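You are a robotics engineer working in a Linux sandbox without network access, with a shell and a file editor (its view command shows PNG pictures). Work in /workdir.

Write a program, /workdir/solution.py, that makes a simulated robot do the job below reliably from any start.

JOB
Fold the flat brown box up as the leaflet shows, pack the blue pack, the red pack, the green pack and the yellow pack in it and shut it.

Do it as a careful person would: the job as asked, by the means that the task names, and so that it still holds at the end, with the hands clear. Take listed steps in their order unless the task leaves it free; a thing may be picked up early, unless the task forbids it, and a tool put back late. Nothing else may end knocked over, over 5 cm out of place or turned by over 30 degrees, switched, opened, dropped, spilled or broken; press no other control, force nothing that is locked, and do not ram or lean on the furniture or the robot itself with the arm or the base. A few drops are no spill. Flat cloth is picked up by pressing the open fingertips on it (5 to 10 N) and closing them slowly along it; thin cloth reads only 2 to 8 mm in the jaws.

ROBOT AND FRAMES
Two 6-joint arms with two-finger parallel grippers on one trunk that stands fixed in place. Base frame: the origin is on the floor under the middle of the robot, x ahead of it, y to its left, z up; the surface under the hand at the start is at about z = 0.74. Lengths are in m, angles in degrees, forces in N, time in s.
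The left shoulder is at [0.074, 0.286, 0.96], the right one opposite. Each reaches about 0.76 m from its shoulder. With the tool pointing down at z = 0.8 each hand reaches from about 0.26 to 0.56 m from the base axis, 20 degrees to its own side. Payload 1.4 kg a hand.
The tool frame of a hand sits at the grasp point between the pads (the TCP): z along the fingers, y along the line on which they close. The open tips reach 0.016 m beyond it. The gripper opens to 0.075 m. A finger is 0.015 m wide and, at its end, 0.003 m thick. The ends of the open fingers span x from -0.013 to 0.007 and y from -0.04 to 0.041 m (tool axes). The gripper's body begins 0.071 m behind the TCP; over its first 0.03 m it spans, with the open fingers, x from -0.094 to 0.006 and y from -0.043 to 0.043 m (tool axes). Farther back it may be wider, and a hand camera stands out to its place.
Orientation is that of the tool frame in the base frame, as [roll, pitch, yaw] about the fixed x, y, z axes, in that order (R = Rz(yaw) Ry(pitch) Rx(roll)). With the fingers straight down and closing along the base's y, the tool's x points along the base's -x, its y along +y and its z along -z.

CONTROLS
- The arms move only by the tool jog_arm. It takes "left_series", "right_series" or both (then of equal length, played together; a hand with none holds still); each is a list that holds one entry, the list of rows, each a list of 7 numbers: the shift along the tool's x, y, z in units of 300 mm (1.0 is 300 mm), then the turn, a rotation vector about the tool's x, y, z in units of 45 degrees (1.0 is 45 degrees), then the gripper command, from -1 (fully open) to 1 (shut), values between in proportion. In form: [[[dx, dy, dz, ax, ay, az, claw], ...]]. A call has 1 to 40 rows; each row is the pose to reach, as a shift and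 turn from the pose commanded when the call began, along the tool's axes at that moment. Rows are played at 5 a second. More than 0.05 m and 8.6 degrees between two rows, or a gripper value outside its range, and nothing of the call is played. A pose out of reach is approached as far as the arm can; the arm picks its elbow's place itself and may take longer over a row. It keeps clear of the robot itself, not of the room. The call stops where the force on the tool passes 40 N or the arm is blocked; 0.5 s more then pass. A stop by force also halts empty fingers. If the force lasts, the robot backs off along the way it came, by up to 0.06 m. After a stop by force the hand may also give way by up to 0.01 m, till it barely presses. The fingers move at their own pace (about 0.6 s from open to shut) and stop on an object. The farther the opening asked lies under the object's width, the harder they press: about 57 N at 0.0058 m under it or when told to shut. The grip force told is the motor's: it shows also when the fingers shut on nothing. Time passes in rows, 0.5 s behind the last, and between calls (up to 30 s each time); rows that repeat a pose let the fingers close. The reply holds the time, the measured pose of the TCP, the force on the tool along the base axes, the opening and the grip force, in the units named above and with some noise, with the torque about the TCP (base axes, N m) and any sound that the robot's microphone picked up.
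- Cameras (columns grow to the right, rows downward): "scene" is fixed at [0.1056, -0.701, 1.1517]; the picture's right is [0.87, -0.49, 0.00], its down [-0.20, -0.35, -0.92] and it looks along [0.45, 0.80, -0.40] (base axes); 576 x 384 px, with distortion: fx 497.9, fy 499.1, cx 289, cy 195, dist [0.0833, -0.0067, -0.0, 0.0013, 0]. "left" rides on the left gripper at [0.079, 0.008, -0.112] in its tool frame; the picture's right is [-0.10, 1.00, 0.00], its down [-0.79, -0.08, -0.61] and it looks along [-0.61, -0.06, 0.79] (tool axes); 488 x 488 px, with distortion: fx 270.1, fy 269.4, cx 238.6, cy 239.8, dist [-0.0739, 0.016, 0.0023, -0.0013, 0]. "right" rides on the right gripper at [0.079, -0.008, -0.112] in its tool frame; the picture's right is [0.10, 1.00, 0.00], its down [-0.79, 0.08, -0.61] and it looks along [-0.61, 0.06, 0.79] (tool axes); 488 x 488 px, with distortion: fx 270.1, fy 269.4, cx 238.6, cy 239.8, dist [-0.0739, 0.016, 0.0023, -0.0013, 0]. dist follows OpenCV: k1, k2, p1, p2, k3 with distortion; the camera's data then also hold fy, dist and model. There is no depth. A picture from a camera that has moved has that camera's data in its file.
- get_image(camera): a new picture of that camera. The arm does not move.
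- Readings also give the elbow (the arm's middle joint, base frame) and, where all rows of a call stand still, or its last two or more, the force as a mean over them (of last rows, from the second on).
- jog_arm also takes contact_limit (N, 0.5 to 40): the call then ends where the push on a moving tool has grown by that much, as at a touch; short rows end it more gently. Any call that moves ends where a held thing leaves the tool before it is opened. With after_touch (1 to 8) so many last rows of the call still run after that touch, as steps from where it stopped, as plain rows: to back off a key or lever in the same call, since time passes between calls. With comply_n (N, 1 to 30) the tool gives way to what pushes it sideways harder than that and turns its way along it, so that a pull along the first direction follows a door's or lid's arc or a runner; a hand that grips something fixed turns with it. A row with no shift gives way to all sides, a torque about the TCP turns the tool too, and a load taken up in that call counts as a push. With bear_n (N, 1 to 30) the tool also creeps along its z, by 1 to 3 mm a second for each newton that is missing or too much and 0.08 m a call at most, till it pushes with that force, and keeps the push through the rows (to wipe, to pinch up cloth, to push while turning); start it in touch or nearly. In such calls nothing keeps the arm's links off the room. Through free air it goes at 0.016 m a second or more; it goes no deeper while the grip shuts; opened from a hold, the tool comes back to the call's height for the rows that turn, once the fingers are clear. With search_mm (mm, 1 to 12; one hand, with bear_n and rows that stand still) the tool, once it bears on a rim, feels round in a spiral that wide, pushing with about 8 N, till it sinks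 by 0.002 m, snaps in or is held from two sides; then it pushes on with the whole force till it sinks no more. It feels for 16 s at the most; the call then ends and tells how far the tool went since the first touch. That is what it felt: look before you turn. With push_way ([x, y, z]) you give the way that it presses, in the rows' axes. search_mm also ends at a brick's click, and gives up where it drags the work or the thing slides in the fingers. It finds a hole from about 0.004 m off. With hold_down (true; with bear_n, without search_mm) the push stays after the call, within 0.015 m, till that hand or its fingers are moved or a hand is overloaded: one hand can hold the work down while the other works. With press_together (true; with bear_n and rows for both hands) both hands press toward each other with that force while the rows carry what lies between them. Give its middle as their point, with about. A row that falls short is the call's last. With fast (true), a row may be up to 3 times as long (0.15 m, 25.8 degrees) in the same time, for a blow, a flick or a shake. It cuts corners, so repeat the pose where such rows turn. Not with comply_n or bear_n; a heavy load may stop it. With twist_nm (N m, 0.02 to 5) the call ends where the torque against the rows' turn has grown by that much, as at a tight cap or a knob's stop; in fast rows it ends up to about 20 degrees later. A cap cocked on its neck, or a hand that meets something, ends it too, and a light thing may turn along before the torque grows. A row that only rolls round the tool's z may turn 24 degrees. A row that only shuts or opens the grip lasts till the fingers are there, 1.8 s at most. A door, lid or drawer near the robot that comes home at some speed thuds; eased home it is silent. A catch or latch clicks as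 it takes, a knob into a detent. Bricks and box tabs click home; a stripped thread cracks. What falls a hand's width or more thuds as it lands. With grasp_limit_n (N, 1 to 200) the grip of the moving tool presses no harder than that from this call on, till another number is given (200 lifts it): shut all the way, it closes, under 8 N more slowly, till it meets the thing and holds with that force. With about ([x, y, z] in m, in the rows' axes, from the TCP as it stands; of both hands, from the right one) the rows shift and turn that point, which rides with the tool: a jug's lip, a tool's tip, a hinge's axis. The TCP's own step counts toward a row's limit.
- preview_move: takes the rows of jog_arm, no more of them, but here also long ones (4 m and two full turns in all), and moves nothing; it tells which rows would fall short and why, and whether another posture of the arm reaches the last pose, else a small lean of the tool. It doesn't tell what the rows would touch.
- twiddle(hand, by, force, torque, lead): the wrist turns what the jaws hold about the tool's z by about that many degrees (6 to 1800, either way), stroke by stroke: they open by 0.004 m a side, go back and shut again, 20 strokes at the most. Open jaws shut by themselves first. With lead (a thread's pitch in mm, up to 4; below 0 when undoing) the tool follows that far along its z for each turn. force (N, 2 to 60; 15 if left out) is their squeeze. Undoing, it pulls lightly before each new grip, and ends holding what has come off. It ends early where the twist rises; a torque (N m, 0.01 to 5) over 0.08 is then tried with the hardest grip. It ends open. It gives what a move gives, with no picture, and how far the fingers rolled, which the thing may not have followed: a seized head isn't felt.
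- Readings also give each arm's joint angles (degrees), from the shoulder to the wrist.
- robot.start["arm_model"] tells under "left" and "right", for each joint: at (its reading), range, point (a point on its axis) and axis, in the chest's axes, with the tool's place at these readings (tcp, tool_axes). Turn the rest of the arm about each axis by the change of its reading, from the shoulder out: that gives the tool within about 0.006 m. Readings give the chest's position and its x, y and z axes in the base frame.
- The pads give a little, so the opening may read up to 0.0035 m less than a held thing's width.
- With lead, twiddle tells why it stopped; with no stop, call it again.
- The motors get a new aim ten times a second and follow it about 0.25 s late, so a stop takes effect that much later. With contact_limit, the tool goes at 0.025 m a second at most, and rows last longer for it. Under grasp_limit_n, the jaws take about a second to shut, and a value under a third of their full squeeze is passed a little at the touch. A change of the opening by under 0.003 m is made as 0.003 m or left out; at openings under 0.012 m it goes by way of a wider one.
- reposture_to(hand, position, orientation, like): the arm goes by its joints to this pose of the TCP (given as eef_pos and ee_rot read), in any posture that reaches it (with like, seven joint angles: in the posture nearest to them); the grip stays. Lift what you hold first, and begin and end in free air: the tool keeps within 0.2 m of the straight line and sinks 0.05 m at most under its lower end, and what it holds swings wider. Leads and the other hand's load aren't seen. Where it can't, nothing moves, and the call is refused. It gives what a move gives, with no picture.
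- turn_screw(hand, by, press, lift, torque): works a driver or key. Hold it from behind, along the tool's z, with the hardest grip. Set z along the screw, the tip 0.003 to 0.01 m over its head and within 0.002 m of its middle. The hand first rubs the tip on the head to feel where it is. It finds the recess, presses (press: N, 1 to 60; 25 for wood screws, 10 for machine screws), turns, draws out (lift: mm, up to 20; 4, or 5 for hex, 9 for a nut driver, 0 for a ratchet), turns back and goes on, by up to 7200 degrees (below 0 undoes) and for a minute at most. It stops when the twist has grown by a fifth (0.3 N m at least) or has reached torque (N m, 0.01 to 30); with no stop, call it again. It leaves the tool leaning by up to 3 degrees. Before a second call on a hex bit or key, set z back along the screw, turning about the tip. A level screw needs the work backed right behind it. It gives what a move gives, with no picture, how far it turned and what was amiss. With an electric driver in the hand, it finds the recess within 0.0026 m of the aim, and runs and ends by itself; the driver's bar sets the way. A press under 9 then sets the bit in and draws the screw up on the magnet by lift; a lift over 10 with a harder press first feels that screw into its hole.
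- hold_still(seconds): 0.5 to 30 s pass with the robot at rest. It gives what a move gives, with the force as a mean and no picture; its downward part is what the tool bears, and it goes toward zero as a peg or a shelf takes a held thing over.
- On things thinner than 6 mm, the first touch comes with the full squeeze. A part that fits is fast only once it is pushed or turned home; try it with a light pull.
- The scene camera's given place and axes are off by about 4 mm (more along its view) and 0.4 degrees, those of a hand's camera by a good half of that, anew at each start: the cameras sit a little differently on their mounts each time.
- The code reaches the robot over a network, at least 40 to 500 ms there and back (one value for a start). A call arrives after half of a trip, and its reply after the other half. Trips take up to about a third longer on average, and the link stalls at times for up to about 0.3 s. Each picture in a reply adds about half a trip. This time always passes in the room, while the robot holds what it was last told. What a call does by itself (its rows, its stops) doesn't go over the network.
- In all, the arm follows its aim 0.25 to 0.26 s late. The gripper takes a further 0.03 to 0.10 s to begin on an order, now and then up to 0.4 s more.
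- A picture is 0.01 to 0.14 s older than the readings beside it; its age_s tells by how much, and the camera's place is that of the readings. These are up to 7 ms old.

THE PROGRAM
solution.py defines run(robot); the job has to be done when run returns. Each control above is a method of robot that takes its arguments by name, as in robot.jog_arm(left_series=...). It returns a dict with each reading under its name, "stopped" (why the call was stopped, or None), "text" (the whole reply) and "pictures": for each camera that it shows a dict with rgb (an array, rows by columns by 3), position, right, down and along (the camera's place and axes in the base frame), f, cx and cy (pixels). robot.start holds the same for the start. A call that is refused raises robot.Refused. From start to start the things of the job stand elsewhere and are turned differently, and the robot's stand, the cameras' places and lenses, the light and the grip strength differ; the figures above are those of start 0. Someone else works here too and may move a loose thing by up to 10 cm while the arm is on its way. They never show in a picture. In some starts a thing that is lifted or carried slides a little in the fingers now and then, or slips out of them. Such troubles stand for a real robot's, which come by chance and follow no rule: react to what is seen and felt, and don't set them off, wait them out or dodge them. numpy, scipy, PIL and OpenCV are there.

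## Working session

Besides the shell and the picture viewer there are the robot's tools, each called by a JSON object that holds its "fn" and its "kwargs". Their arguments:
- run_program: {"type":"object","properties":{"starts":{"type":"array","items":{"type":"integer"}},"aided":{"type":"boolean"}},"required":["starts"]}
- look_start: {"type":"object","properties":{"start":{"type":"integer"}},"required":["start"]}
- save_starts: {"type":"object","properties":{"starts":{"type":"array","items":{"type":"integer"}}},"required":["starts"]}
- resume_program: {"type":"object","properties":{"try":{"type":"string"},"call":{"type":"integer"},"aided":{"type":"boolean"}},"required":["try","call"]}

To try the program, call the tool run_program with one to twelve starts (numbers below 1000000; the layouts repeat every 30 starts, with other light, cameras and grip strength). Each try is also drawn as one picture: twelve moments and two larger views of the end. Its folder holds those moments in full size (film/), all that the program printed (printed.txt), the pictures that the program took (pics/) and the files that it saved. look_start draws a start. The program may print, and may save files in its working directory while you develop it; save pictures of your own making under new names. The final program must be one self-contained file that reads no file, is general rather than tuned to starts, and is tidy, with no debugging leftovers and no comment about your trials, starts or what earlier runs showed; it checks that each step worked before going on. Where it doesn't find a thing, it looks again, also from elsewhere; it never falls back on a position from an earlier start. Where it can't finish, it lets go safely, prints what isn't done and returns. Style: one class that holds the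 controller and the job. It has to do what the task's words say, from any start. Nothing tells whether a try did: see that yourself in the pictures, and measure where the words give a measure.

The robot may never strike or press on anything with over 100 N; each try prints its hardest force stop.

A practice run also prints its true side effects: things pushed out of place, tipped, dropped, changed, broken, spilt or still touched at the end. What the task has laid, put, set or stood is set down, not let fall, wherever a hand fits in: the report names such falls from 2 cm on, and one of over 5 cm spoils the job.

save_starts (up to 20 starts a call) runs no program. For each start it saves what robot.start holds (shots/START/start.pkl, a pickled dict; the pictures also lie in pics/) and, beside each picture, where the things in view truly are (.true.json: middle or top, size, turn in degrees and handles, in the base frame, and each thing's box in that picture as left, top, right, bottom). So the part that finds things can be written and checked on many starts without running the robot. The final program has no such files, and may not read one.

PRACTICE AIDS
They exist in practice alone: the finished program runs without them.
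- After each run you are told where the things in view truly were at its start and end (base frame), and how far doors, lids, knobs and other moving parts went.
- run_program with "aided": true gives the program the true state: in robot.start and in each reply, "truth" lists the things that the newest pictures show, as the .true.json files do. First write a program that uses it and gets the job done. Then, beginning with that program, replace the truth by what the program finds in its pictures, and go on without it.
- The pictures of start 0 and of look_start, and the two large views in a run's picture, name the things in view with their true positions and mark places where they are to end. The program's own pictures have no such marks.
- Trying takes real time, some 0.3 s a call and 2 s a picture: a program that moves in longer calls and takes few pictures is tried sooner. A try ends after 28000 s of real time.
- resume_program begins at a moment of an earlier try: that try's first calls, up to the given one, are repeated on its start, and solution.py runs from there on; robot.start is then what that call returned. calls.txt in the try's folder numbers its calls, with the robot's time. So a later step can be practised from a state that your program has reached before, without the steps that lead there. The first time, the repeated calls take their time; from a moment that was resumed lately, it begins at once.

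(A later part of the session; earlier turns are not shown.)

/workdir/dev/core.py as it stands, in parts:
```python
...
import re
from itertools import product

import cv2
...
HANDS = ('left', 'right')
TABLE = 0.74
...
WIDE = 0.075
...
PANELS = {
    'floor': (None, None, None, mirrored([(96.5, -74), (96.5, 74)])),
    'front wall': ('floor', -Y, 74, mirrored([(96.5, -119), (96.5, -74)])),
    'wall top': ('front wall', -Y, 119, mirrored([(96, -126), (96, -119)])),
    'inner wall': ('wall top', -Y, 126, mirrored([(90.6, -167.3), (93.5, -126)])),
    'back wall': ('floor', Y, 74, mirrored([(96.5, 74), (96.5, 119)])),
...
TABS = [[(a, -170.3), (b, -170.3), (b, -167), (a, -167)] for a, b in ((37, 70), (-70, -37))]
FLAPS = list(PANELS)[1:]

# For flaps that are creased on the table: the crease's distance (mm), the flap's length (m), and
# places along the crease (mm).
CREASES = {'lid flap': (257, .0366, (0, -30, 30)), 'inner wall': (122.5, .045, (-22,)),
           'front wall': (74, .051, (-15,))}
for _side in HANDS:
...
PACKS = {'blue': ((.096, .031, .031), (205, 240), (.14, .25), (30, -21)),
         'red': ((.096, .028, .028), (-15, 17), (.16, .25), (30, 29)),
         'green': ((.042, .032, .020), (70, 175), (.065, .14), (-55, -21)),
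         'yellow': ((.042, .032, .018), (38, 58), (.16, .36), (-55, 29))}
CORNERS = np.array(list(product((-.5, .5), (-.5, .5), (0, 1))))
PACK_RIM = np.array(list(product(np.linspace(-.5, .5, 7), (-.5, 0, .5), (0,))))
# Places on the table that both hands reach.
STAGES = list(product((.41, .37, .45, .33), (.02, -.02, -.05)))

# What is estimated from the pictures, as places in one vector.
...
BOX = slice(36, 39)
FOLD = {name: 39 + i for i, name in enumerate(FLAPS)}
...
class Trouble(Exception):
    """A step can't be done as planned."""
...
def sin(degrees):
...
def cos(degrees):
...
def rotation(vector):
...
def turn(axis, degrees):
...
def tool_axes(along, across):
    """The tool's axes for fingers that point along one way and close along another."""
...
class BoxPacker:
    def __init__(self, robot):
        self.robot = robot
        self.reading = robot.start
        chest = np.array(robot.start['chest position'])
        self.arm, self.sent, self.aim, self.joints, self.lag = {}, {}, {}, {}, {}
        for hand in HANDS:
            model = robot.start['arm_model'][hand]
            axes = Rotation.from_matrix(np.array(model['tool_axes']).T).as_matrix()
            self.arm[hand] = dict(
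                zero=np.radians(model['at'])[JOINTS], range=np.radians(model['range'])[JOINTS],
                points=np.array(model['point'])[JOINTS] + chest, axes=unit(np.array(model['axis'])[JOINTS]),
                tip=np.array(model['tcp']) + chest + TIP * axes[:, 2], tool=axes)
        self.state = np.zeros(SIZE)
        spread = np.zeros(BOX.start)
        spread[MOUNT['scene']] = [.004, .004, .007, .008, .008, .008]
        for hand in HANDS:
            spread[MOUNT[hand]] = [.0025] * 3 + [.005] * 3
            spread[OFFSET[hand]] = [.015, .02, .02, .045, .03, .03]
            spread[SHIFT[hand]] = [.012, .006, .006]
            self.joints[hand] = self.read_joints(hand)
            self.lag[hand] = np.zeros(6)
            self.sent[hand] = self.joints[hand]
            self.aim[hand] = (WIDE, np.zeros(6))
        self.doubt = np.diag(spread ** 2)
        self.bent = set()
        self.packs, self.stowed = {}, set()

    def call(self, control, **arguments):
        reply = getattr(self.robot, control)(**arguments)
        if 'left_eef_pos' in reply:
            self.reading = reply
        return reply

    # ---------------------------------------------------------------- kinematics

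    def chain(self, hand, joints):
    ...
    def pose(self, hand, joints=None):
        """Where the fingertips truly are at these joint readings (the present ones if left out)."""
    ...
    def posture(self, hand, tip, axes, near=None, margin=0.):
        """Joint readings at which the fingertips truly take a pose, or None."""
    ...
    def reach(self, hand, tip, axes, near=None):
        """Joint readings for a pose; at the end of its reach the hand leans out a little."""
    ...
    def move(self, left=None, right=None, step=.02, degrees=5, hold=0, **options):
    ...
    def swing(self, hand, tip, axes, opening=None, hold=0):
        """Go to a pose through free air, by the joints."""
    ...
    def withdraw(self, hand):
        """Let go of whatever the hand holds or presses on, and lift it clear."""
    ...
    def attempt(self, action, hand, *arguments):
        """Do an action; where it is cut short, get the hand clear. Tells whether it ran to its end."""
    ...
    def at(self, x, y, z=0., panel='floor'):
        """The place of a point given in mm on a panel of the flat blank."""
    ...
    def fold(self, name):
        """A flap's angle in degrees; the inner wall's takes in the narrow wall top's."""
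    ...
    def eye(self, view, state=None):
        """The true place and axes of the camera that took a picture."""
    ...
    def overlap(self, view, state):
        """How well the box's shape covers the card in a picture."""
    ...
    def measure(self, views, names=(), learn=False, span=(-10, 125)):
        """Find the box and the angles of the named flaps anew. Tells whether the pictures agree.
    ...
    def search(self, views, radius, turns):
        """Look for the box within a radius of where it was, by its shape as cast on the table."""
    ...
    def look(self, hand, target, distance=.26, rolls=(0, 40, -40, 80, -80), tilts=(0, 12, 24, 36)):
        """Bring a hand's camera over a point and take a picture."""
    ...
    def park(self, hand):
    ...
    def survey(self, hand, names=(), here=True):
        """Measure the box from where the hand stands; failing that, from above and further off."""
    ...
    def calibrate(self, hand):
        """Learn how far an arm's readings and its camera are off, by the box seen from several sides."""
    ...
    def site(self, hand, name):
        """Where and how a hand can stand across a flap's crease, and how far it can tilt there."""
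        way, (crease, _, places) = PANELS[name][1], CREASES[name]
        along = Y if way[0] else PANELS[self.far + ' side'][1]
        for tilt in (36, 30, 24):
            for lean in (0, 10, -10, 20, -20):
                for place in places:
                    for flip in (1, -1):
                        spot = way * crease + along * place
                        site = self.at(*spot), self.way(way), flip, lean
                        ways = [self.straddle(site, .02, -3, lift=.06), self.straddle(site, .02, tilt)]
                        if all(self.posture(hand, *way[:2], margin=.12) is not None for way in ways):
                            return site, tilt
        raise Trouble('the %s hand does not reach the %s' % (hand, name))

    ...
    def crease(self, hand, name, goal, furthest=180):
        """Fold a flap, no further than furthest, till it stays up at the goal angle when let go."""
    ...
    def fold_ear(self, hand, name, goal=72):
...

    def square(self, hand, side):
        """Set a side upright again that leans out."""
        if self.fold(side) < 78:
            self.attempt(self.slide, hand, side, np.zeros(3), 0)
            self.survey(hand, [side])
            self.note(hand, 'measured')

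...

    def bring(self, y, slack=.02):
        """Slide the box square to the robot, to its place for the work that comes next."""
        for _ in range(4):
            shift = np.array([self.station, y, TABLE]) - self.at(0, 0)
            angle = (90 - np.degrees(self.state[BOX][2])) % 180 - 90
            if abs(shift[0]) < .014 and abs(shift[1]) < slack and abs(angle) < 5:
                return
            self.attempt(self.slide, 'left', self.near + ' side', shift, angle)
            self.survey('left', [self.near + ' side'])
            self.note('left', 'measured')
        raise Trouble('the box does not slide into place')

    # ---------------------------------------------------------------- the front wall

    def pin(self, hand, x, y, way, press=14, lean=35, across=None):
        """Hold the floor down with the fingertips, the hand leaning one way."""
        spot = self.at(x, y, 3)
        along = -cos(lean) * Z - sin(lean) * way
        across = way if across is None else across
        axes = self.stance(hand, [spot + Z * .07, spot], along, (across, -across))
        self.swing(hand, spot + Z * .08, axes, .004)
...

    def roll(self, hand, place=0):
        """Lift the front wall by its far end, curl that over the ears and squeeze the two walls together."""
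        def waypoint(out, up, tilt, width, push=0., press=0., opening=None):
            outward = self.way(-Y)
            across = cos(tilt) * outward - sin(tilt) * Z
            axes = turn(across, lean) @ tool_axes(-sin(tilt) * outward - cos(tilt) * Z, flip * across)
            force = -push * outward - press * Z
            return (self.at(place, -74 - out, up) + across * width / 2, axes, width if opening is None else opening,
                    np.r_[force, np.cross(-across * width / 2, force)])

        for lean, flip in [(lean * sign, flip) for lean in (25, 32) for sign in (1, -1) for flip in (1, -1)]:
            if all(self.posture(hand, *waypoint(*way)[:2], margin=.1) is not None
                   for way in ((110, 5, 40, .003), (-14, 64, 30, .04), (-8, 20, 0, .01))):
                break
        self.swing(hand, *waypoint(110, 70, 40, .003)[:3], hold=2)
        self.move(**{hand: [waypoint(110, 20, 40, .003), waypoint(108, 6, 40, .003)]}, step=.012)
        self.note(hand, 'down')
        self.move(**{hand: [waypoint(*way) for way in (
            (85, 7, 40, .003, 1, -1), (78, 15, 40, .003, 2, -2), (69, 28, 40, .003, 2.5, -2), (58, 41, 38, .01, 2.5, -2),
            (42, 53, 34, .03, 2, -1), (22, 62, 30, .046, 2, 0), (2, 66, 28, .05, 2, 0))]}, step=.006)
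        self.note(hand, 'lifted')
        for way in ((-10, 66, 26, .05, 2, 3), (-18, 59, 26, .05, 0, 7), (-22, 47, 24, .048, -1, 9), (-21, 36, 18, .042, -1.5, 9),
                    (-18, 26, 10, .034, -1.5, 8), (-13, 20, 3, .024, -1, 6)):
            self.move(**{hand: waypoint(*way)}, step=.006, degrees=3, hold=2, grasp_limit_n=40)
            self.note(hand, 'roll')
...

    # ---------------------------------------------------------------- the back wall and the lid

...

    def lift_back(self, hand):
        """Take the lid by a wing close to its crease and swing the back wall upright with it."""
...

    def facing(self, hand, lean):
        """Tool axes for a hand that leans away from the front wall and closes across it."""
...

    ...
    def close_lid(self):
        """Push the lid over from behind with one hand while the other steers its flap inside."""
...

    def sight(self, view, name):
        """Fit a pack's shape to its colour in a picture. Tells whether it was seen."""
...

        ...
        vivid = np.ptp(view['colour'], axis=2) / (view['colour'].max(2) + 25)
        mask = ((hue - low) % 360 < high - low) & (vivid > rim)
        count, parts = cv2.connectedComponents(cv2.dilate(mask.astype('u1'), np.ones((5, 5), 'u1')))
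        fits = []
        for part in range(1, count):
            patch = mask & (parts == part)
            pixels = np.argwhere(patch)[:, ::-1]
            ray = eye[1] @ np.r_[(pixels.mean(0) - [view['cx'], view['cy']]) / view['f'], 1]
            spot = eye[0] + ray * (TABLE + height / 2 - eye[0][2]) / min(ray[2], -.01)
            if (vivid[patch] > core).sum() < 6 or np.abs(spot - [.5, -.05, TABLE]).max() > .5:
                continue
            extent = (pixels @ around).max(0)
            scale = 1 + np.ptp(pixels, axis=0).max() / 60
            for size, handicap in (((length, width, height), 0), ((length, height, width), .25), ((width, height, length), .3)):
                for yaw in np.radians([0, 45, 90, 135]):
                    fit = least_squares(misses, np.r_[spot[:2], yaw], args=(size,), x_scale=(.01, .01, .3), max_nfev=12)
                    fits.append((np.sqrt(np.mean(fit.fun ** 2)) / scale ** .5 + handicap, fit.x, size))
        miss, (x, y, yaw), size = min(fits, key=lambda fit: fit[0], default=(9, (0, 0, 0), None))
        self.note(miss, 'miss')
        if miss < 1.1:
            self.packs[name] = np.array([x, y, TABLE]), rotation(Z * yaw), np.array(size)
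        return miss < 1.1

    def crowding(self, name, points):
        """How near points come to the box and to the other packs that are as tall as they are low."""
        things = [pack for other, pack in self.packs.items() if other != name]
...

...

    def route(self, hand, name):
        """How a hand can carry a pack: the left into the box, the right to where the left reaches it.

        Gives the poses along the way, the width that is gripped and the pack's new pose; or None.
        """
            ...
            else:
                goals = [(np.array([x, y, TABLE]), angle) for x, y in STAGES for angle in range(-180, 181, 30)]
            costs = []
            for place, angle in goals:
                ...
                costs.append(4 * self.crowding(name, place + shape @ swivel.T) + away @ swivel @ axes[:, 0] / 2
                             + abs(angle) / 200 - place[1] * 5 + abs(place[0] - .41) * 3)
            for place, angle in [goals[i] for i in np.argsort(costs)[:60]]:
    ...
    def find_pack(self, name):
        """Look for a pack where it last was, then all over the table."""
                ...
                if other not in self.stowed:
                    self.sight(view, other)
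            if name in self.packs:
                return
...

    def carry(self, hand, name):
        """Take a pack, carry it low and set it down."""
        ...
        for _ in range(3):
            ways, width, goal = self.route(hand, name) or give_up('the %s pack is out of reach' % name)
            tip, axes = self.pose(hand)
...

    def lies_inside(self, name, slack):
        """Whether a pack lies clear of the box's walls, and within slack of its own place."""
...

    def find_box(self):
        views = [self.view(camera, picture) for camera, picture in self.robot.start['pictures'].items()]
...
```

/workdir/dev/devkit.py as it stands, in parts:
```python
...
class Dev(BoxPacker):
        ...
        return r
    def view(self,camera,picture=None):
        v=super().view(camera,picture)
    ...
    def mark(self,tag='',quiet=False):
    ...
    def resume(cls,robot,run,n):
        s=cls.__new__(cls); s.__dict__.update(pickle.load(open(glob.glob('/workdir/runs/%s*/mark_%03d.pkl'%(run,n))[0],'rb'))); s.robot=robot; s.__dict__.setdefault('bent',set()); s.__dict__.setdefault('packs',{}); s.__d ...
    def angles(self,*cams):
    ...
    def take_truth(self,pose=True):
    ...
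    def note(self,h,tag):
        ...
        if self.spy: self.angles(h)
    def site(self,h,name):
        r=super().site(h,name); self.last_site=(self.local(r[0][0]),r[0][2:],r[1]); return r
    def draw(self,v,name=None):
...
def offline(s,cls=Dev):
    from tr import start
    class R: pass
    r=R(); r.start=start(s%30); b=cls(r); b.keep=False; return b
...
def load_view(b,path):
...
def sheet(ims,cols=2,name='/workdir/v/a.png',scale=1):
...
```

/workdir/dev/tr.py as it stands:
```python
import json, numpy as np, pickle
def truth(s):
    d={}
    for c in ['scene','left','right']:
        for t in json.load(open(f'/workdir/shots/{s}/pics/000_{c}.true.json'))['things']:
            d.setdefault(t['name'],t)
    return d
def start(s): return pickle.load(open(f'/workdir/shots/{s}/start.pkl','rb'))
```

```bash
cd /workdir && python3 - <<'E'
s=open('dev/core.py').read()
def rep(a,b,n=1):
    global s
    assert s.count(a)>=1,a
    s=s.replace(a,b) if n==0 else s.replace(a,b,n)
rep('''        reply = getattr(self.robot, control)(**arguments)
''','''        try:
            reply = getattr(self.robot, control)(**arguments)
        except self.robot.Refused as refusal:
            raise Trouble(str(refusal)) from refusal
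        self.clicks += sum(line.count('click') for line in reply['text'].split('\\n') if line.startswith('heard'))
''')
rep("        self.packs, self.stowed = {}, set()\n","        self.packs, self.stowed = {}, set()\n        self.clicks, self.station = 0, None\n")
rep("along = Y if way[0] else PANELS[self.far + ' side'][1]","along = Y if way[0] else X")
rep("(.16, .36)","(.16, .44)")
# sight: two thresholds
a=s.index("        mask = ((hue - low)"); b=s.index("    def crowding")
s=s[:a]+'''        fits = []
        for least in (rim, (rim + core) / 2):
            mask = ((hue - low) % 360 < high - low) & (vivid > least)
            count, parts = cv2.connectedComponents(cv2.dilate(mask.astype('u1'), np.ones((5, 5), 'u1')))
            for part in np.flatnonzero(np.bincount(parts[mask & (vivid > core)], minlength=count) > 5):
                pixels = np.argwhere(mask & (parts == part))[:, ::-1]
                ray = eye[1] @ np.r_[(pixels.mean(0) - [view['cx'], view['cy']]) / view['f'], 1]
                spot = eye[0] + ray * (TABLE + height / 2 - eye[0][2]) / min(ray[2], -.01)
                if not (.2 < spot[0] < .85 and -.5 < spot[1] < .55):
                    continue
                extent, scale = (pixels @ around).max(0), np.sqrt(1 + np.ptp(pixels, axis=0).max() / 60)
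                for (size, handicap), yaw in product((((length, width, height), 0), ((length, height, width), .25),
                                                      ((width, height, length), .3)), (0, 1, 2)):
                    fit = least_squares(misses, np.r_[spot[:2], yaw], args=(size,), x_scale=(.01, .01, .3), max_nfev=12)
                    fits.append((np.sqrt(np.mean(fit.fun ** 2)) / scale + handicap, fit.x, size))
        miss, (x, y, yaw), size = min(fits, key=lambda fit: fit[0], default=(9, (0, 0, 0), None))
        self.note(miss, 'miss')
        if miss < tolerance:
            self.packs[name] = np.array([x, y, TABLE]), rotation(Z * yaw), np.array(size)
        return miss < tolerance

'''+s[b:]
rep("def sight(self, view, name):","def sight(self, view, name, tolerance=1.):")
rep("                    self.sight(view, other)\n","                    self.sight(view, other, 1. if other == name else .7)\n")
rep('''# Places on the table that both hands reach.
STAGES = list(product((.41, .37, .45, .33), (.02, -.02, -.05)))
''','')
rep('''    def route(self, hand, name):
        """How a hand can carry a pack: the left into the box, the right to where the left reaches it.
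''','''    def route(self, hand, name, aside=False):
        """How a hand can carry a pack: the left into the box, the right to where the left reaches it, or aside.
''')
rep('''                goals = [(np.array([x, y, TABLE]), angle) for x, y in STAGES for angle in range(-180, 181, 30)]
''','''                places = (product((0, .07, .14), (-.18, -.26, -.34)) if aside
                          else [(-.01, .02), (.03, .02), (-.04, .02), (0, -.02), (-.04, -.02), (-.04, -.06)])
                goals = [(np.array([self.station + x, y, TABLE]), angle)
                         for x, y in places for angle in range(-180, 181, 30)]
''')
rep("+ abs(angle) / 200 - place[1] * 5 + abs(place[0] - .41) * 3)","+ abs(angle) / 200 - place[1] * 5 + abs(place[0] - self.station) * 3)")
rep("def carry(self, hand, name):","def carry(self, hand, name, aside=False):")
rep("ways, width, goal = self.route(hand, name) or","ways, width, goal = self.route(hand, name, aside) or")
rep('''    def lies_inside(''','''    def clear_table(self):
        """Move packs aside that lie where the front wall is to be rolled."""
        for name in PACKS:
            for _ in range(3):
                if name not in self.packs:
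                    self.find_pack(name)
                centre, spin, size = self.packs[name]
                rim = centre + PACK_RIM * size @ spin.T
                if not np.any((np.abs(rim[:, 0] - self.station) < .14) & (rim[:, 1] > -.085)):
                    break
                if not self.attempt(self.carry, 'right', name, True):
                    self.find_pack(name)

    def lies_inside(''')
# bring
a=s.index("    def bring(self"); b=s.index("    # ---------------------------------------------------------------- the front wall")
s=s[:a]+'''    def bring(self, y, slack=.02):
        """Slide the box square to the robot, to its place for the work that comes next.

        A long turn is made there, in strokes, and so that the lid passes on the robot's side.
        """
        for _ in range(8):
            shift = np.array([self.station, y, TABLE]) - self.at(0, 0)
            angle = 90 - (np.degrees(self.state[BOX][2]) + 90) % 360
            if abs(shift[0]) < .014 and abs(shift[1]) < slack and abs(angle) < 5:
                return
            if abs(angle) > 60:
                angle = 0 if np.linalg.norm(shift) > .05 else np.sign(angle) * 60
            side = max(self.bent & set(SIDES), key=lambda side: self.way(PANELS[side][1]) @ [-1, .3, 0])
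            self.attempt(self.slide, 'left', side, shift, angle)
            self.survey('left', [side])
            self.note('left', 'measured')
        raise Trouble('the box does not slide into place')

'''+s[b:]
rep("FLAPS = list(PANELS)[1:]\n","FLAPS = list(PANELS)[1:]\nSIDES = ('left side', 'right side')\nWINGS = ('left lid wing', 'right lid wing')\nBACK_EARS = ('left back ear', 'right back ear')\nFRONT_EARS = ('left front ear', 'right front ear')\n")
rep('''(-22,)),
           'front wall': (74, .051, (-15,))}''','''(-22,))}''')
# roll
a=s.index("    def roll(self"); b=s.index("    # ---------------------------------------------------------------- the back wall and the lid")
s=s[:a]+'''    def roll(self, hand, place=-60):
        """Lift the front wall by its far end, curl that over the ears and squeeze the two walls together."""
        def waypoint(out, up, tilt, width, push=0., press=0., opening=None):
            outward = self.way(-Y)
            across = cos(tilt) * outward - sin(tilt) * Z
            axes = turn(across, lean) @ tool_axes(-sin(tilt) * outward - cos(tilt) * Z, flip * across)
            force = -push * outward - press * Z
            return (self.at(place, -74 - out, up) + across * width / 2, axes, width if opening is None else opening,
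                    np.r_[force, np.cross(-across * width / 2, force)])

        for lean, flip in [(lean * sign, flip) for lean in (25, 32) for sign in (1, -1) for flip in (1, -1)]:
            if all(self.posture(hand, *waypoint(*way)[:2], margin=.1) is not None
                   for way in ((110, 5, 40, .003), (-14, 64, 30, .04), (-8, 20, 0, .01))):
                break
        wall = self.fold('front wall')
        if wall < 25 or self.fold('inner wall') < 60:
            self.swing(hand, *waypoint(110, 70, 40, .003)[:3], hold=2)
            self.move(**{hand: [waypoint(110, 20, 40, .003), waypoint(108, 6, 40, .003)]}, step=.012)
            self.note(hand, 'down')
            self.move(**{hand: [waypoint(*way) for way in (
                (85, 7, 40, .003, 1, -1), (78, 15, 40, .003, 2, -2), (69, 28, 40, .003, 2.5, -2),
                (58, 41, 38, .01, 2.5, -2), (42, 53, 34, .03, 2, -1), (22, 62, 30, .046, 2, 0), (2, 66, 28, .05, 2, 0))]},
                step=.006)
            curl = (-10, 66, 26, .05, 2, 3), (-18, 59, 26, .05, 0, 7), (-22, 47, 24, .048, -1, 9), (-21, 36, 18, .042, -1.5, 9)
        else:
            self.swing(hand, *waypoint(-25, 112, 30, WIDE)[:3], hold=2)
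            out = 51 * cos(wall) - 57
            self.move(**{hand: [waypoint(out, 107, 30, WIDE), waypoint(out, 38 * sin(wall) + 37, 30, WIDE),
                                waypoint(-53, 76, 30, WIDE, 2.5), waypoint(-63, 77, 30, WIDE, 4.5)]}, step=.008, hold=2)
            curl = (-33, 61, 30, .04, 2, 0), (-31, 49, 24, .036, 2, 7), (-27, 35, 16, .034, 1, 9)
        self.note(hand, 'lifted')
        for way in (*curl, (-18, 26, 10, .034, -1.5, 8), (-13, 20, 3, .024, -1, 6)):
            self.move(**{hand: waypoint(*way)}, step=.006, degrees=3, hold=2, grasp_limit_n=40)
            self.note(hand, 'roll')
        self.move(**{hand: waypoint(-7, 18, 0, .009, 0, 5, 0)}, hold=7)
        self.note(hand, 'squeezed')
        self.mark('squeezed')

    def assume(self, **folds):
        for name, degrees in folds.items():
            self.state[FOLD[name.replace('_', ' ')]] = np.radians(degrees)

    def press_home(self):
        """While the right hand squeezes the two walls, press on their top and ease the squeeze, till the tabs click."""
        self.assume(front_wall=90, wall_top=57, inner_wall=122, left_side=88, right_side=88,
                    left_front_ear=90, right_front_ear=90)
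        self.move(left=[(self.at(50, 15, 110),), (self.at(72, -72, 100), turn(Z, -20) @ tool_axes(-Z, self.way(X)), .018)],
                  hold=2)
        self.measure([self.view('left')])
        self.note('left', 'measured')
        for y in (-72.5, -76, -69):
            spot = self.at(72, y, 51)
            self.move(left=[(spot + Z * .012,), (spot,), (spot, None, None, 24 * (.06 * X - Z))], step=.005, hold=4)
            self.note('left', 'press')
            self.move(right=(None, None, 0, -14 * Z), hold=15, grasp_limit_n=7)
            self.note('right', 'eased')
            if self.clicks:
                return
            self.move(right=(None, None, 0, -7 * Z), hold=5, grasp_limit_n=40)
            self.move(left=[(spot, None, None, np.zeros(3)), (spot + Z * .012,)], step=.005)

    def lock_front(self):
        """Roll the front wall over the ears and press its tabs home."""
        for _ in range(4):
            for side in SIDES:
                self.square('left', side, 81)
            for ear in FRONT_EARS:
                if self.fold(ear) < 68 and self.fold('front wall') < 25:
                    self.fold_ear('left', ear)
            if self.fold('front wall') + self.fold('inner wall') < 12:
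                self.crease('left', 'inner wall', 12, 65)
            self.bring(.19, .012)
            self.mark('before roll')
            self.clicks = 0
            try:
                self.pin('left', -56, 15, self.way(Y), 22)
                self.roll('right')
                self.withdraw('left')
                self.press_home()
            except Trouble as trouble:
                self.note(trouble, 'trouble')
            for hand in HANDS:
                self.withdraw(hand)
                self.park(hand)
            self.bent |= {'front wall'}
            if self.clicks:
                self.assume(wall_top=90, inner_wall=90)
                self.survey('left', ['front wall'], here=False)
            else:
                self.assume(wall_top=22, inner_wall=70)
                self.survey('left', ['front wall', 'inner wall'], here=False)
            self.note('left', 'measured')
            if self.fold('front wall') > 80:
                self.assume(front_wall=90, wall_top=90, inner_wall=90, left_side=89, right_side=89,
                            left_front_ear=90, right_front_ear=90)
                self.bent -= {'front wall', 'wall top', 'inner wall', *FRONT_EARS}
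                return
        raise Trouble('the front wall does not lock')

'''+s[b:]
rep('''    def square(self, hand, side):
        """Set a side upright again that leans out."""
        if self.fold(side) < 78:''','''    def square(self, hand, side, least=78):
        """Set a side upright again that leans out."""
        if self.fold(side) < least:''')
rep('''    def facing(self''','''    def raise_back(self):
        """Crease the back wall, so that it stays half up with the lid."""
        for _ in range(3):
            for ear in BACK_EARS:
                if self.fold(ear) < 83:
                    self.fold_ear('left', ear, 83)
            self.bring(.19, .012)
            self.mark('before lift')
            self.bent |= {'back wall'}
            try:
                self.swing('left', self.at(86, 167, 130), tool_axes(-Z, X))
                self.pin('right', -30, 10, self.way(-Y), 18, 42, self.way(X))
                self.lift_back('left')
                self.move(right=[(None, None, None, np.zeros(3)), (self.at(-30, -30, 70),), (self.at(-30, -80, 110),)])
            except Trouble as trouble:
                self.note(trouble, 'trouble')
                for hand in HANDS:
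                    self.withdraw(hand)
            self.park('right')
            self.assume(back_wall=41)
            self.survey('left', ['back wall'], here=False)
            self.note('left', 'measured')
            if self.fold('back wall') > 30:
                return
        raise Trouble('the back wall does not stay up')

    def facing(self''')
a=s.index("    def find_box(self):")
s=s[:a]+'''    def shut(self):
        """Close the lid till it stays down by itself."""
        self.bent |= {'lid'}
        for _ in range(4):
            self.bring(.19, .015)
            self.mark('before close')
            try:
                self.close_lid()
            except Trouble as trouble:
                self.note(trouble, 'trouble')
            for hand in HANDS:
                self.move(**{hand: (self.pose(hand)[0] + Z * .05, None, None, np.zeros(3))})
            self.park('right')
            self.call('hold_still', seconds=3)
            views = [self.look('left', self.at(0, 20, 30), .3), self.view('scene')]
            self.find_lid(views)
            self.note('left', 'measured')
            if self.fold('back wall') + self.fold('lid') > 173:
                return
        raise Trouble('the lid does not stay shut')

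    def find_lid(self, views):
        """Measure the back wall and the lid, whose angles depend on each other."""
        trials = []
        for wall, lid in product(range(40, 91, 10), range(0, 91, 10)):
            self.assume(back_wall=wall, lid=lid)
            trials.append((sum(self.overlap(view, self.state) for view in views), wall, lid))
        _, wall, lid = max(trials)
        self.assume(back_wall=wall, lid=lid)
        if not self.measure(views, ['lid']):
            self.survey('left', ['back wall', 'lid'], here=False)

    # ---------------------------------------------------------------- the job

    def find_box(self):
        views = [self.view(camera, picture) for camera, picture in self.robot.start['pictures'].items()]
        self.state[BOX] = .47, .12, 0
        self.search(views, .25, range(0, 360, 4))
        self.park('left')
        self.calibrate('right')
        self.park('right')
        self.calibrate('left')
        self.station = min(self.state[BOX][0], .43)

    def fold_sides(self):
        near, far = sorted(SIDES, key=lambda side: self.way(PANELS[side][1])[0])
        self.crease('left', near, 74)
        self.bring(.3)
        self.calibrate('left')
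        self.crease('left', far, 74)

    def fold_ears(self):
        for ear in BACK_EARS:
            self.fold_ear('left', ear, 84)
        for ear in FRONT_EARS:
            self.fold_ear('left', ear)

    def fold_lid_flaps(self):
        for wing in WINGS:
            self.crease('left', wing, 88)
        self.crease('left', 'lid flap', 60, 130)

    def work(self):
        steps = [('find the box', self.find_box), ('fold the sides up', self.fold_sides),
                 ('fold the ears in', self.fold_ears), ('clear the table', self.clear_table),
                 ('lock the front wall', self.lock_front), ('fold the wings and the flap', self.fold_lid_flaps),
                 ('raise the back wall', self.raise_back),
                 *[('pack the %s pack' % name, partial(self.stow, name)) for name in PACKS], ('shut the lid', self.shut)]
        for i, (words, step) in enumerate(steps):
            if self.skip(words): continue
            try:
                step()
                self.mark('DONE ' + words)
            except Trouble as trouble:
                print('Stopped, as %s. Not done: %s.' % (trouble, ', '.join(words for words, _ in steps[i:])))
                break
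        for hand in HANDS:
            self.attempt(self.withdraw, hand)
            self.attempt(self.park, hand)
'''
rep("from itertools import product\n","from functools import partial\nfrom itertools import product\n")
rep('''            for hand in HANDS:
                self.withdraw(hand)
                self.park(hand)
            self.bent''','''            for hand in HANDS:
                self.withdraw(hand)
                self.park(hand)
            self.bent''')
rep('''                if not self.attempt(self.carry, 'right', name, True):
                    self.find_pack(name)
''','''                if not self.attempt(self.carry, 'right', name, True):
                    self.find_pack(name)
        self.park('right')
''')
rep('''    def shut(self):
        """Close the lid till it stays down by itself."""
''','''    def shut(self):
        """Close the lid till it stays down by itself."""
        self.survey('left', here=False)
''')
open('dev/core.py','w').write(s)
s=open('dev/devkit.py').read()
rep("    def view(self,camera","""    begin=None; until=None
    def skip(self,words):
        if self.begin and self.begin not in words: return True
        self.begin=None
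        if self.until and self.until in words: self.begin='never'; return True
        print('=====',words); return False
    def view(self,camera""")
rep("s.__dict__.setdefault('packs',{});","s.__dict__.setdefault('packs',{}); s.__dict__.setdefault('clicks',0);")
rep("    class R: pass","    class R: Refused=KeyError")
rep("def site(self,h,name):","def _site(self,h,name):")
open('dev/devkit.py','w').write(s)
E
cat > solution.py <<'E'
import sys; sys.path.insert(0,'/workdir/dev')
from devkit import *
def run(robot):
    out(); b=Dev(robot); b.spy=False
    b.work(); b.angles('left','scene')
E
python3 dev/p4.py | tail -4;  python3 -c "
import sys; sys.path.insert(0,'dev'); import devkit"
```

```text
27 r: 0.68  29  12 | 0.77  34   3 | 0.63  47   2 | 0.64  65   8 |s: 0.31  24  -3 | 0.77  16 -35 | 0.62  24 -84 | 0.30  28  -5 |
28 r: 0.23  22  -2 | 0.32  27  -4 |  1.4   -   - |  9.0   -   - |s: 0.44   6   0 | 0.58   6  15 | 0.47   7   7 | 0.80 410  27*|
29 r:  9.0   -   - | 0.25   3   1 | 0.31   4  -4 | 0.47   6  -3 |s: 0.44  14  -3 | 0.25  12   2 | 0.68  15  24 | 0.29  10   2 |
29.854426860809326
```

{"fn": "run_program", "kwargs": {"starts": [3,22], "aided": true}}

```text
start 3: the program ran to its end; ended at 412 s after 158 calls; force stops 0; side effects: none; picture: runs/065_start3/film.png
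truly, at the start (base frame, m): flat brown box middle [0.463, 0.147, 0.741], turned -2.0 degrees; blue pack middle [0.45, -0.101, 0.755], turned 168.0 degrees; flat brown box inside top [0.463, 0.149, 0.743], turned -2.0 degrees; red pack middle [0.664, -0.182, 0.754], turned 59.0 degrees; green pack middle [0.379, -0.196, 0.75], turned -75.0 degrees; yellow pack middle [0.549, -0.13, 0.749], turned -102.0 degrees; flat brown box left front ear middle [0.342, 0.051, 0.741], turned to -0.0 degrees (shut 90.0, open 0.0); flat brown box left side middle [0.344, 0.15, 0.741], turned to 0.0 degrees (shut 90.0, open 0.0); flat brown box inner wall middle [0.459, -0.001, 0.741], turned to 0.0 degrees (shut 90.0, open 0.0); flat brown box wall top middle [0.46, 0.025, 0.741], turned to -0.0 degrees (shut 90.0, open 0.0); flat brown box left back ear middle [0.347, 0.246, 0.741], turned to 0.0 degrees (shut 90.0, open 0.0); flat brown box front wall middle [0.461, 0.05, 0.741], turned to -0.0 degrees (shut 90.0, open 0.0); flat brown box back wall middle [0.466, 0.244, 0.741], turned to -0.0 degrees (shut 90.0, open 0.0); flat brown box right front ear middle [0.58, 0.045, 0.741], turned to -0.0 degrees (shut 90.0, open 0.0); flat brown box left lid wing middle [0.359, 0.341, 0.741], turned to 0.0 degrees (shut 90.0, open 0.0); flat brown box right side middle [0.582, 0.144, 0.741], turned to 0.0 degrees (shut 90.0, open 0.0)
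truly, at the end (base frame, m): flat brown box middle [0.378, 0.298, 0.742], turned -4.0 degrees; blue pack middle [0.45, -0.101, 0.755], turned 168.0 degrees; flat brown box inside top [0.378, 0.3, 0.743], turned -4.0 degrees; red pack middle [0.664, -0.182, 0.754], turned 59.0 degrees; green pack middle [0.379, -0.196, 0.75], turned -75.0 degrees; yellow pack middle [0.549, -0.13, 0.749], turned -102.0 degrees; flat brown box left back ear middle [0.305, 0.373, 0.77], turned to 91.9 degrees (shut 90.0, open 0.0); flat brown box left side middle [0.276, 0.306, 0.763], turned to 73.7 degrees (shut 90.0, open 0.0); flat brown box back wall middle [0.386, 0.394, 0.742], turned to 0.0 degrees (shut 90.0, open 0.0); flat brown box right back ear middle [0.465, 0.364, 0.772], turned to 85.8 degrees (shut 90.0, open 0.0); flat brown box left lid wing middle [0.284, 0.497, 0.742], turned to 0.0 degrees (shut 90.0, open 0.0); flat brown box lid middle [0.392, 0.486, 0.741], turned to 0.0 degrees (shut 90.0, open 0.0); flat brown box left front ear middle [0.288, 0.213, 0.769], turned to 43.2 degrees (shut 90.0, open 0.0); flat brown box right side middle [0.483, 0.29, 0.763], turned to 67.9 degrees (shut 90.0, open 0.0); flat brown box lid flap middle [0.399, 0.573, 0.742], turned to 0.0 degrees (shut 90.0, open 0.0); flat brown box right lid wing middle [0.501, 0.48, 0.742], turned to 0.1 degrees (shut 90.0, open 0.0)
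truly, parts that move: flat brown box left front ear turns from 90 (shut) to 0 (open) degrees: -0 at the start, -26.5 to 76.3 on the way, 43.2 at the end; flat brown box left side turns from 90 (shut) to 0 (open) degrees: 0 at the start, 0 to 145.7 on the way, 73.7 at the end; flat brown box inner wall turns from 90 (shut) to 0 (open) degrees: 0 at the start, 0 to 0 on the way, -0 at the end; flat brown box wall top turns from 90 (shut) to 0 (open) degrees: -0 at the start, -0 to 0.6 on the way, 0.6 at the end; flat brown box left back ear turns from 90 (shut) to 0 (open) degrees: 0 at the start, -26.5 to 161.9 on the way, 91.9 at the end; flat brown box front wall turns from 90 (shut) to 0 (open) degrees: -0 at the start, -0.1 to 0.1 on the way, -0 at the end; flat brown box back wall turns from 90 (shut) to 0 (open) degrees: -0 at the start, -0 to 0.7 on the way, 0 at the end; flat brown box right front ear turns from 90 (shut) to 0 (open) degrees: -0 at the start, -15.6 to -0 on the way, -3.1 at the end

start 22: the program ran to its end; ended at 20 s after 12 calls; force stops 0; side effects: none; picture: runs/065_start22/film.png
truly, at the start (base frame, m): flat brown box middle [0.453, 0.222, 0.741], turned -10.0 degrees; blue pack middle [0.416, -0.017, 0.755], turned -114.0 degrees; flat brown box inside top [0.453, 0.224, 0.743], turned -10.0 degrees; red pack middle [0.445, -0.123, 0.754], turned -6.0 degrees; green pack middle [0.553, -0.019, 0.75], turned -137.0 degrees; yellow pack middle [0.619, -0.138, 0.749], turned 158.0 degrees; flat brown box left side middle [0.336, 0.242, 0.741], turned to 0.0 degrees (shut 90.0, open 0.0); flat brown box left front ear middle [0.319, 0.144, 0.741], turned to -0.0 degrees (shut 90.0, open 0.0); flat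 brown box left back ear middle [0.352, 0.337, 0.741], turned to 0.0 degrees (shut 90.0, open 0.0); flat brown box front wall middle [0.437, 0.127, 0.741], turned to -0.0 degrees (shut 90.0, open 0.0); flat brown box wall top middle [0.433, 0.101, 0.741], turned to -0.0 degrees (shut 90.0, open 0.0); flat brown box back wall middle [0.469, 0.317, 0.741], turned to -0.0 degrees (shut 90.0, open 0.0); flat brown box inner wall middle [0.428, 0.076, 0.741], turned to 0.0 degrees (shut 90.0, open 0.0); flat brown box left lid wing middle [0.378, 0.429, 0.741], turned to 0.0 degrees (shut 90.0, open 0.0); flat brown box lid middle [0.485, 0.408, 0.741], turned to 0.0 degrees (shut 90.0, open 0.0); flat brown box right side middle [0.571, 0.202, 0.741], turned to 0.0 degrees (shut 90.0, open 0.0)
truly, at the end (base frame, m): flat brown box middle [0.452, 0.229, 0.742], turned -10.0 degrees; blue pack middle [0.416, -0.017, 0.755], turned -114.0 degrees; flat brown box inside top [0.453, 0.23, 0.743], turned -10.0 degrees; red pack middle [0.445, -0.123, 0.754], turned -6.0 degrees; green pack middle [0.553, -0.019, 0.75], turned -137.0 degrees; yellow pack middle [0.619, -0.138, 0.749], turned 158.0 degrees; flat brown box left back ear middle [0.353, 0.345, 0.742], turned to 0.0 degrees (shut 90.0, open 0.0); flat brown box left lid wing middle [0.38, 0.436, 0.742], turned to 0.0 degrees (shut 90.0, open 0.0); flat brown box left side middle [0.335, 0.25, 0.742], turned to 0.0 degrees (shut 90.0, open 0.0); flat brown box lid middle [0.487, 0.414, 0.742], turned to -0.0 degrees (shut 90.0, open 0.0); flat brown box back wall middle [0.47, 0.324, 0.742], turned to -0.0 degrees (shut 90.0, open 0.0); flat brown box lid flap middle [0.503, 0.499, 0.741], turned to 0.0 degrees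 (shut 90.0, open 0.0); flat brown box left front ear middle [0.317, 0.153, 0.742], turned to 0.0 degrees (shut 90.0, open 0.0); flat brown box right lid wing middle [0.594, 0.397, 0.742], turned to 0.0 degrees (shut 90.0, open 0.0); flat brown box right back ear middle [0.587, 0.302, 0.742], turned to 0.0 degrees (shut 90.0, open 0.0); flat brown box front wall middle [0.435, 0.134, 0.742], turned to 0.0 degrees (shut 90.0, open 0.0)
truly, parts that move: flat brown box left side turns from 90 (shut) to 0 (open) degrees: 0 at the start, 0 to 0 on the way, 0 at the end; flat brown box left front ear turns from 90 (shut) to 0 (open) degrees: -0 at the start, -0 to -0 on the way, 0 at the end; flat brown box left back ear turns from 90 (shut) to 0 (open) degrees: 0 at the start, 0 to 0 on the way, 0 at the end; flat brown box front wall turns from 90 (shut) to 0 (open) degrees: -0 at the start, -0 to -0 on the way, 0 at the end; flat brown box wall top turns from 90 (shut) to 0 (open) degrees: -0 at the start, -0 to -0 on the way, -0 at the end; flat brown box back wall turns from 90 (shut) to 0 (open) degrees: -0 at the start, -0 to -0 on the way, -0 at the end; flat brown box inner wall turns from 90 (shut) to 0 (open) degrees: 0 at the start, 0 to 0 on the way, -0 at the end; flat brown box left lid wing turns from 90 (shut) to 0 (open) degrees: 0 at the start, 0 to 0 on the way, 0 at the end
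```

```bash
cd /workdir; ls runs | tail -2; for d in $(ls -d runs/* | tail -2); do echo "## $d"; grep -E 'MARK|TROUBLE|=====|Stopped|call ' $d/out.txt | cut -c1-170; tail -5 $d/printed.txt; done
```

```text
065_start22
065_start3
## runs/065_start22
===== find the box
Stopped, as the right hand cannot look at [0.468 0.324 0.74 ]. Not done: find the box, fold the sides up, fold the ears in, clear the table, lock the front wall, fold the
## runs/065_start3
===== find the box
MARK 20 DONE find the box t 35.8
===== fold the sides up
MARK 75 DONE fold the sides up t 173.2
===== fold the ears in
Stopped, as the left front ear does not stay folded in. Not done: fold the ears in, clear the table, lock the front wall, fold the wings and the flap, raise the back wall
```

```bash
cd /workdir && grep -vE '^(top|closed|flat|gripped|slid) ' runs/065_start3/out.txt | cut -c1-150 | sed -e 's/  */ /g' | head -90
```

```text
===== find the box
MARK 20 DONE find the box t 35.8
===== fold the sides up
 26 true ([0.464, 0.147, 0.742], -2.0, 0) LS 24
 est [0.95 1.03] [0.4646 0.1451] 358.5 LS 22 LFE 1
 31 true ([0.461, 0.147, 0.742], -2.0, 0) LFE -1 LBE -1 LS 65
 est [0.98 1.02] [0.4617 0.145 ] 358.3 LS 65 LBE -1
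 37 true ([0.461, 0.147, 0.742], -2.0, 0) LFE -8 LBE -8 LS 83
 est [0.95 1. ] [0.4602 0.1457] 358.0 LS 85 LFE -7 LBE -6
 44 true ([0.426, 0.297, 0.742], 0.0, 0) LFE -8 LBE -8 LS 83
 est [0.88 0.99] [0.4258 0.2957] 360.3 LS 85 LFE -8 LBE -8
 59 true ([0.424, 0.297, 0.742], 0.0, 0) LFE -8 LBE -8 LS 83 RS 20 RBE 1
 est [0.96 0.97] [0.4249 0.2959] 360.3 LS 84 LFE -8 LBE -6 RS 20 RBE -1
 64 true ([0.405, 0.298, 0.742], -1.0, 0) LFE -8 LBE -8 LS 83 RS 34 RBE 1
 est [1. 0.99] [0.4056 0.2962] 358.7 LS 84 LFE -11 LBE -1 RS 34
 69 true ([0.401, 0.297, 0.742], -2.0, 0) LFE -8 LBE -8 LS 83 RFE -1 RS 68 RBE -1
 est [0.93 1.01] [0.4012 0.2955] 358.4 LS 85 LFE -12 LBE 1 RS 69 RFE -1 RBE -1
 75 true ([0.39, 0.298, 0.742], -3.0, 0) LFE -8 LBE -8 LS 83 RFE -3 RS 82 RBE -3
 est [0.93 0.99] [0.3897 0.2975] 356.8 LS 86 LFE -7 LBE 1 RS 82 RFE -3 RBE -3
MARK 75 DONE fold the sides up t 173.2
===== fold the ears in
swept 78 l tip [-52.9 99.3 -0.2] err [-2.4 0.3 -5.1] rot [ 1.3 0.2 -0.7] F [ 1. -0. 18.] w 27.2 N 0.1
 81 true ([0.389, 0.298, 0.742], -3.0, 0) LFE -8 LBE 42 LS 79 RFE -3 RS 82 RBE -3
 est [0.84 0.97] [0.385 0.2977] 356.6 LS 82 LFE -6 LBE 77 RS 82 RFE -3 RBE -3
swept 84 l tip [-55.8 51.5 0.2] err [ 0.6 -0. -5.6] rot [ 1.1 -1. -1.4] F [ 2. -2. 17.] w 59.0 N 0.1
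 90 true ([0.387, 0.3, 0.742], -3.0, 0) LFE -8 LBE 12 LS 66 RFE -3 RS 82 RBE -3
 est [0.7 0.93] [0.3862 0.2987] 356.9 LS 83 LFE -9 LBE -7 RS 82 RFE -4 RBE -3
swept 93 l tip [-52.2 100. 0.1] err [-1.7 0.9 -4.8] rot [ 1.3 0. -0.8] F [ 1. -0. 18.] w 27.5 N 0.2
 96 true ([0.386, 0.3, 0.742], -3.0, 0) LFE -8 LBE 42 LS 74 RFE -3 RS 82 RBE -3
 est [0.98 0.9 ] [0.3832 0.2994] 356.9 LS 77 LFE -8 LBE 40 RS 82 RFE -4 RBE -3
swept 100 l tip [-55.4 51.4 0.6] err [ 1.1 -0.2 -5.2] rot [ 1.1 -0.8 -1.1] F [ 2. -2. 16.] w 59.0 N 0.0
 103 true ([0.384, 0.302, 0.742], -3.0, 0) LFE -8 LBE 92 LS 70 RFE -3 RS 82 RBE -3
 est [0.99 0.96] [0.3816 0.3018] 357.1 LS 71 LFE -8 LBE 90 RS 83 RFE -4 RBE -3
swept 106 l tip [ 42.6 100.5 -1.1] err [-7.9 1.5 -6. ] rot [ 0.4 1.8 -0.2] F [-3. -0. 22.] w 26.7 N 0.0
 109 true ([0.385, 0.302, 0.742], -3.0, 0) LFE -8 LBE 92 LS 70 RFE -3 RS 78 RBE 42
 est [0.95 0.95] [0.3842 0.3012] 357.0 LS 69 LFE -7 LBE 92 RS 79 RFE -4 RBE 40
swept 113 l tip [46.6 49.9 -0.7] err [-9.9 -1.6 -6.6] rot [-0.5 2.5 0.7] F [-3. -0. 21.] w 59.0 N 0.2
 116 true ([0.386, 0.303, 0.742], -3.0, 0) LFE -8 LBE 92 LS 70 RFE -3 RS 68 RBE 86
 est [0.64 0.93] [0.3857 0.3027] 357.0 LS 69 LFE -7 LBE 92 RS 69 RFE -4 RBE 85
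 123 true ([0.387, 0.302, 0.742], -3.0, 0) LFE -8 LBE 92 LS 84 RFE -3 RS 68 RBE 86
 est [0.85 0.99] [0.3856 0.2995] 357.0 LS 85 LFE -8 LBE 92 RS 68 RFE -4 RBE 85
swept 126 l tip [-55.4 -99.6 1.1] err [-4.9 -0.5 -3.9] rot [-1.1 0.8 0.3] F [ 1. 0. 19.] w 27.5 N 0.1
 129 true ([0.386, 0.301, 0.742], -3.0, 0) LFE 40 LBE 92 LS 79 RFE -3 RS 68 RBE 86
 est [0.75 0.96] [0.3835 0.2987] 356.7 LS 82 LFE 1 LBE 92 RS 68 RFE -4 RBE 85
swept 132 l tip [-55.1 -99.4 1. ] err [-4.6 -0.4 -4. ] rot [-1.1 0.9 0.4] F [ 1. 0. 19.] w 26.5 N 0.1
 135 true ([0.384, 0.3, 0.742], -4.0, 0) LFE 42 WT 1 LBE 92 LS 77 RFE -3 RS 68 RBE 86
 est [0.75 0.94] [0.3822 0.2978] 356.5 LS 89 LFE 23 LBE 92 RS 68 RFE -4 RBE 85
swept 138 l tip [-55. -98. 0.9] err [-4.5 1. -4. ] rot [-1.2 0.4 0.2] F [ 1. -0. 19.] w 27.0 N 0.0
 141 true ([0.382, 0.3, 0.742], -4.0, 0) LFE 43 WT 1 LBE 92 LS 75 RFE -3 RS 68 RBE 86
 est [0.63 0.93] [0.3801 0.2972] 356.3 LS 92 LFE -1 LBE 92 RS 68 RFE -4 RBE 85
swept 144 l tip [-56. -98.7 1.1] err [-5.5 0.3 -3.8] rot [-0.9 0.8 0.3] F [ 0. 0. 20.] w 26.5 N 0.1
 147 true ([0.38, 0.299, 0.742], -4.0, 0) LFE 43 WT 1 LBE 92 LS 74 RFE -3 RS 68 RBE 86
 est [0.61 0.92] [0.3783 0.2958] 356.0 LS 96 LFE -3 LBE 92 RS 68 RFE -4 RBE 84
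swept 150 l tip [-55.6 -99.1 1. ] err [-5.1 -0.1 -3.9] rot [-1.1 0.8 0.2] F [ 1. 0. 20.] w 26.5 N 0.0
 153 true ([0.378, 0.298, 0.742], -4.0, 0) LFE 43 WT 1 LBE 92 LS 74 RFE -3 RS 68 RBE 86
 est [0.65 0.95] [0.3762 0.2948] 355.7 LS 100 LFE -3 LBE 92 RS 68 RFE -4 RBE 84
Stopped, as the left front ear does not stay folded in. Not done: fold the ears in, clear the table, lock the front wall, fold the wings and the flap,
 158 true ([0.378, 0.298, 0.742], -4.0, 0) LFE 43 LBE 92 LS 74 RS 68 RBE 86
```

```bash
cd /workdir && cat > dev/p11.py <<'E'
import sys; sys.path.insert(0,'/workdir/dev')
from devkit import *
run=sys.argv[1]; b=offline(int(run.split('start')[1])); ims=[]
for n in sys.argv[2].split(','):
    for f in glob.glob('/workdir/runs/%s/view_%03d_*.pkl'%(run,int(n))):
        v,d=load_view(b,f); b.state=d['state']; b.truth=d['truth']; b.take_truth(False); im=b.draw(v); cv2.putText(im,n,(5,30),0,1,(0,255,255),2); ims.append(im)
sheet(ims,3,scale=float(sys.argv[3]) if len(sys.argv)>3 else .55)
E
python3 dev/p11.py 065_start3 80,128,134,81,129,152
```

```text
(no output)
```

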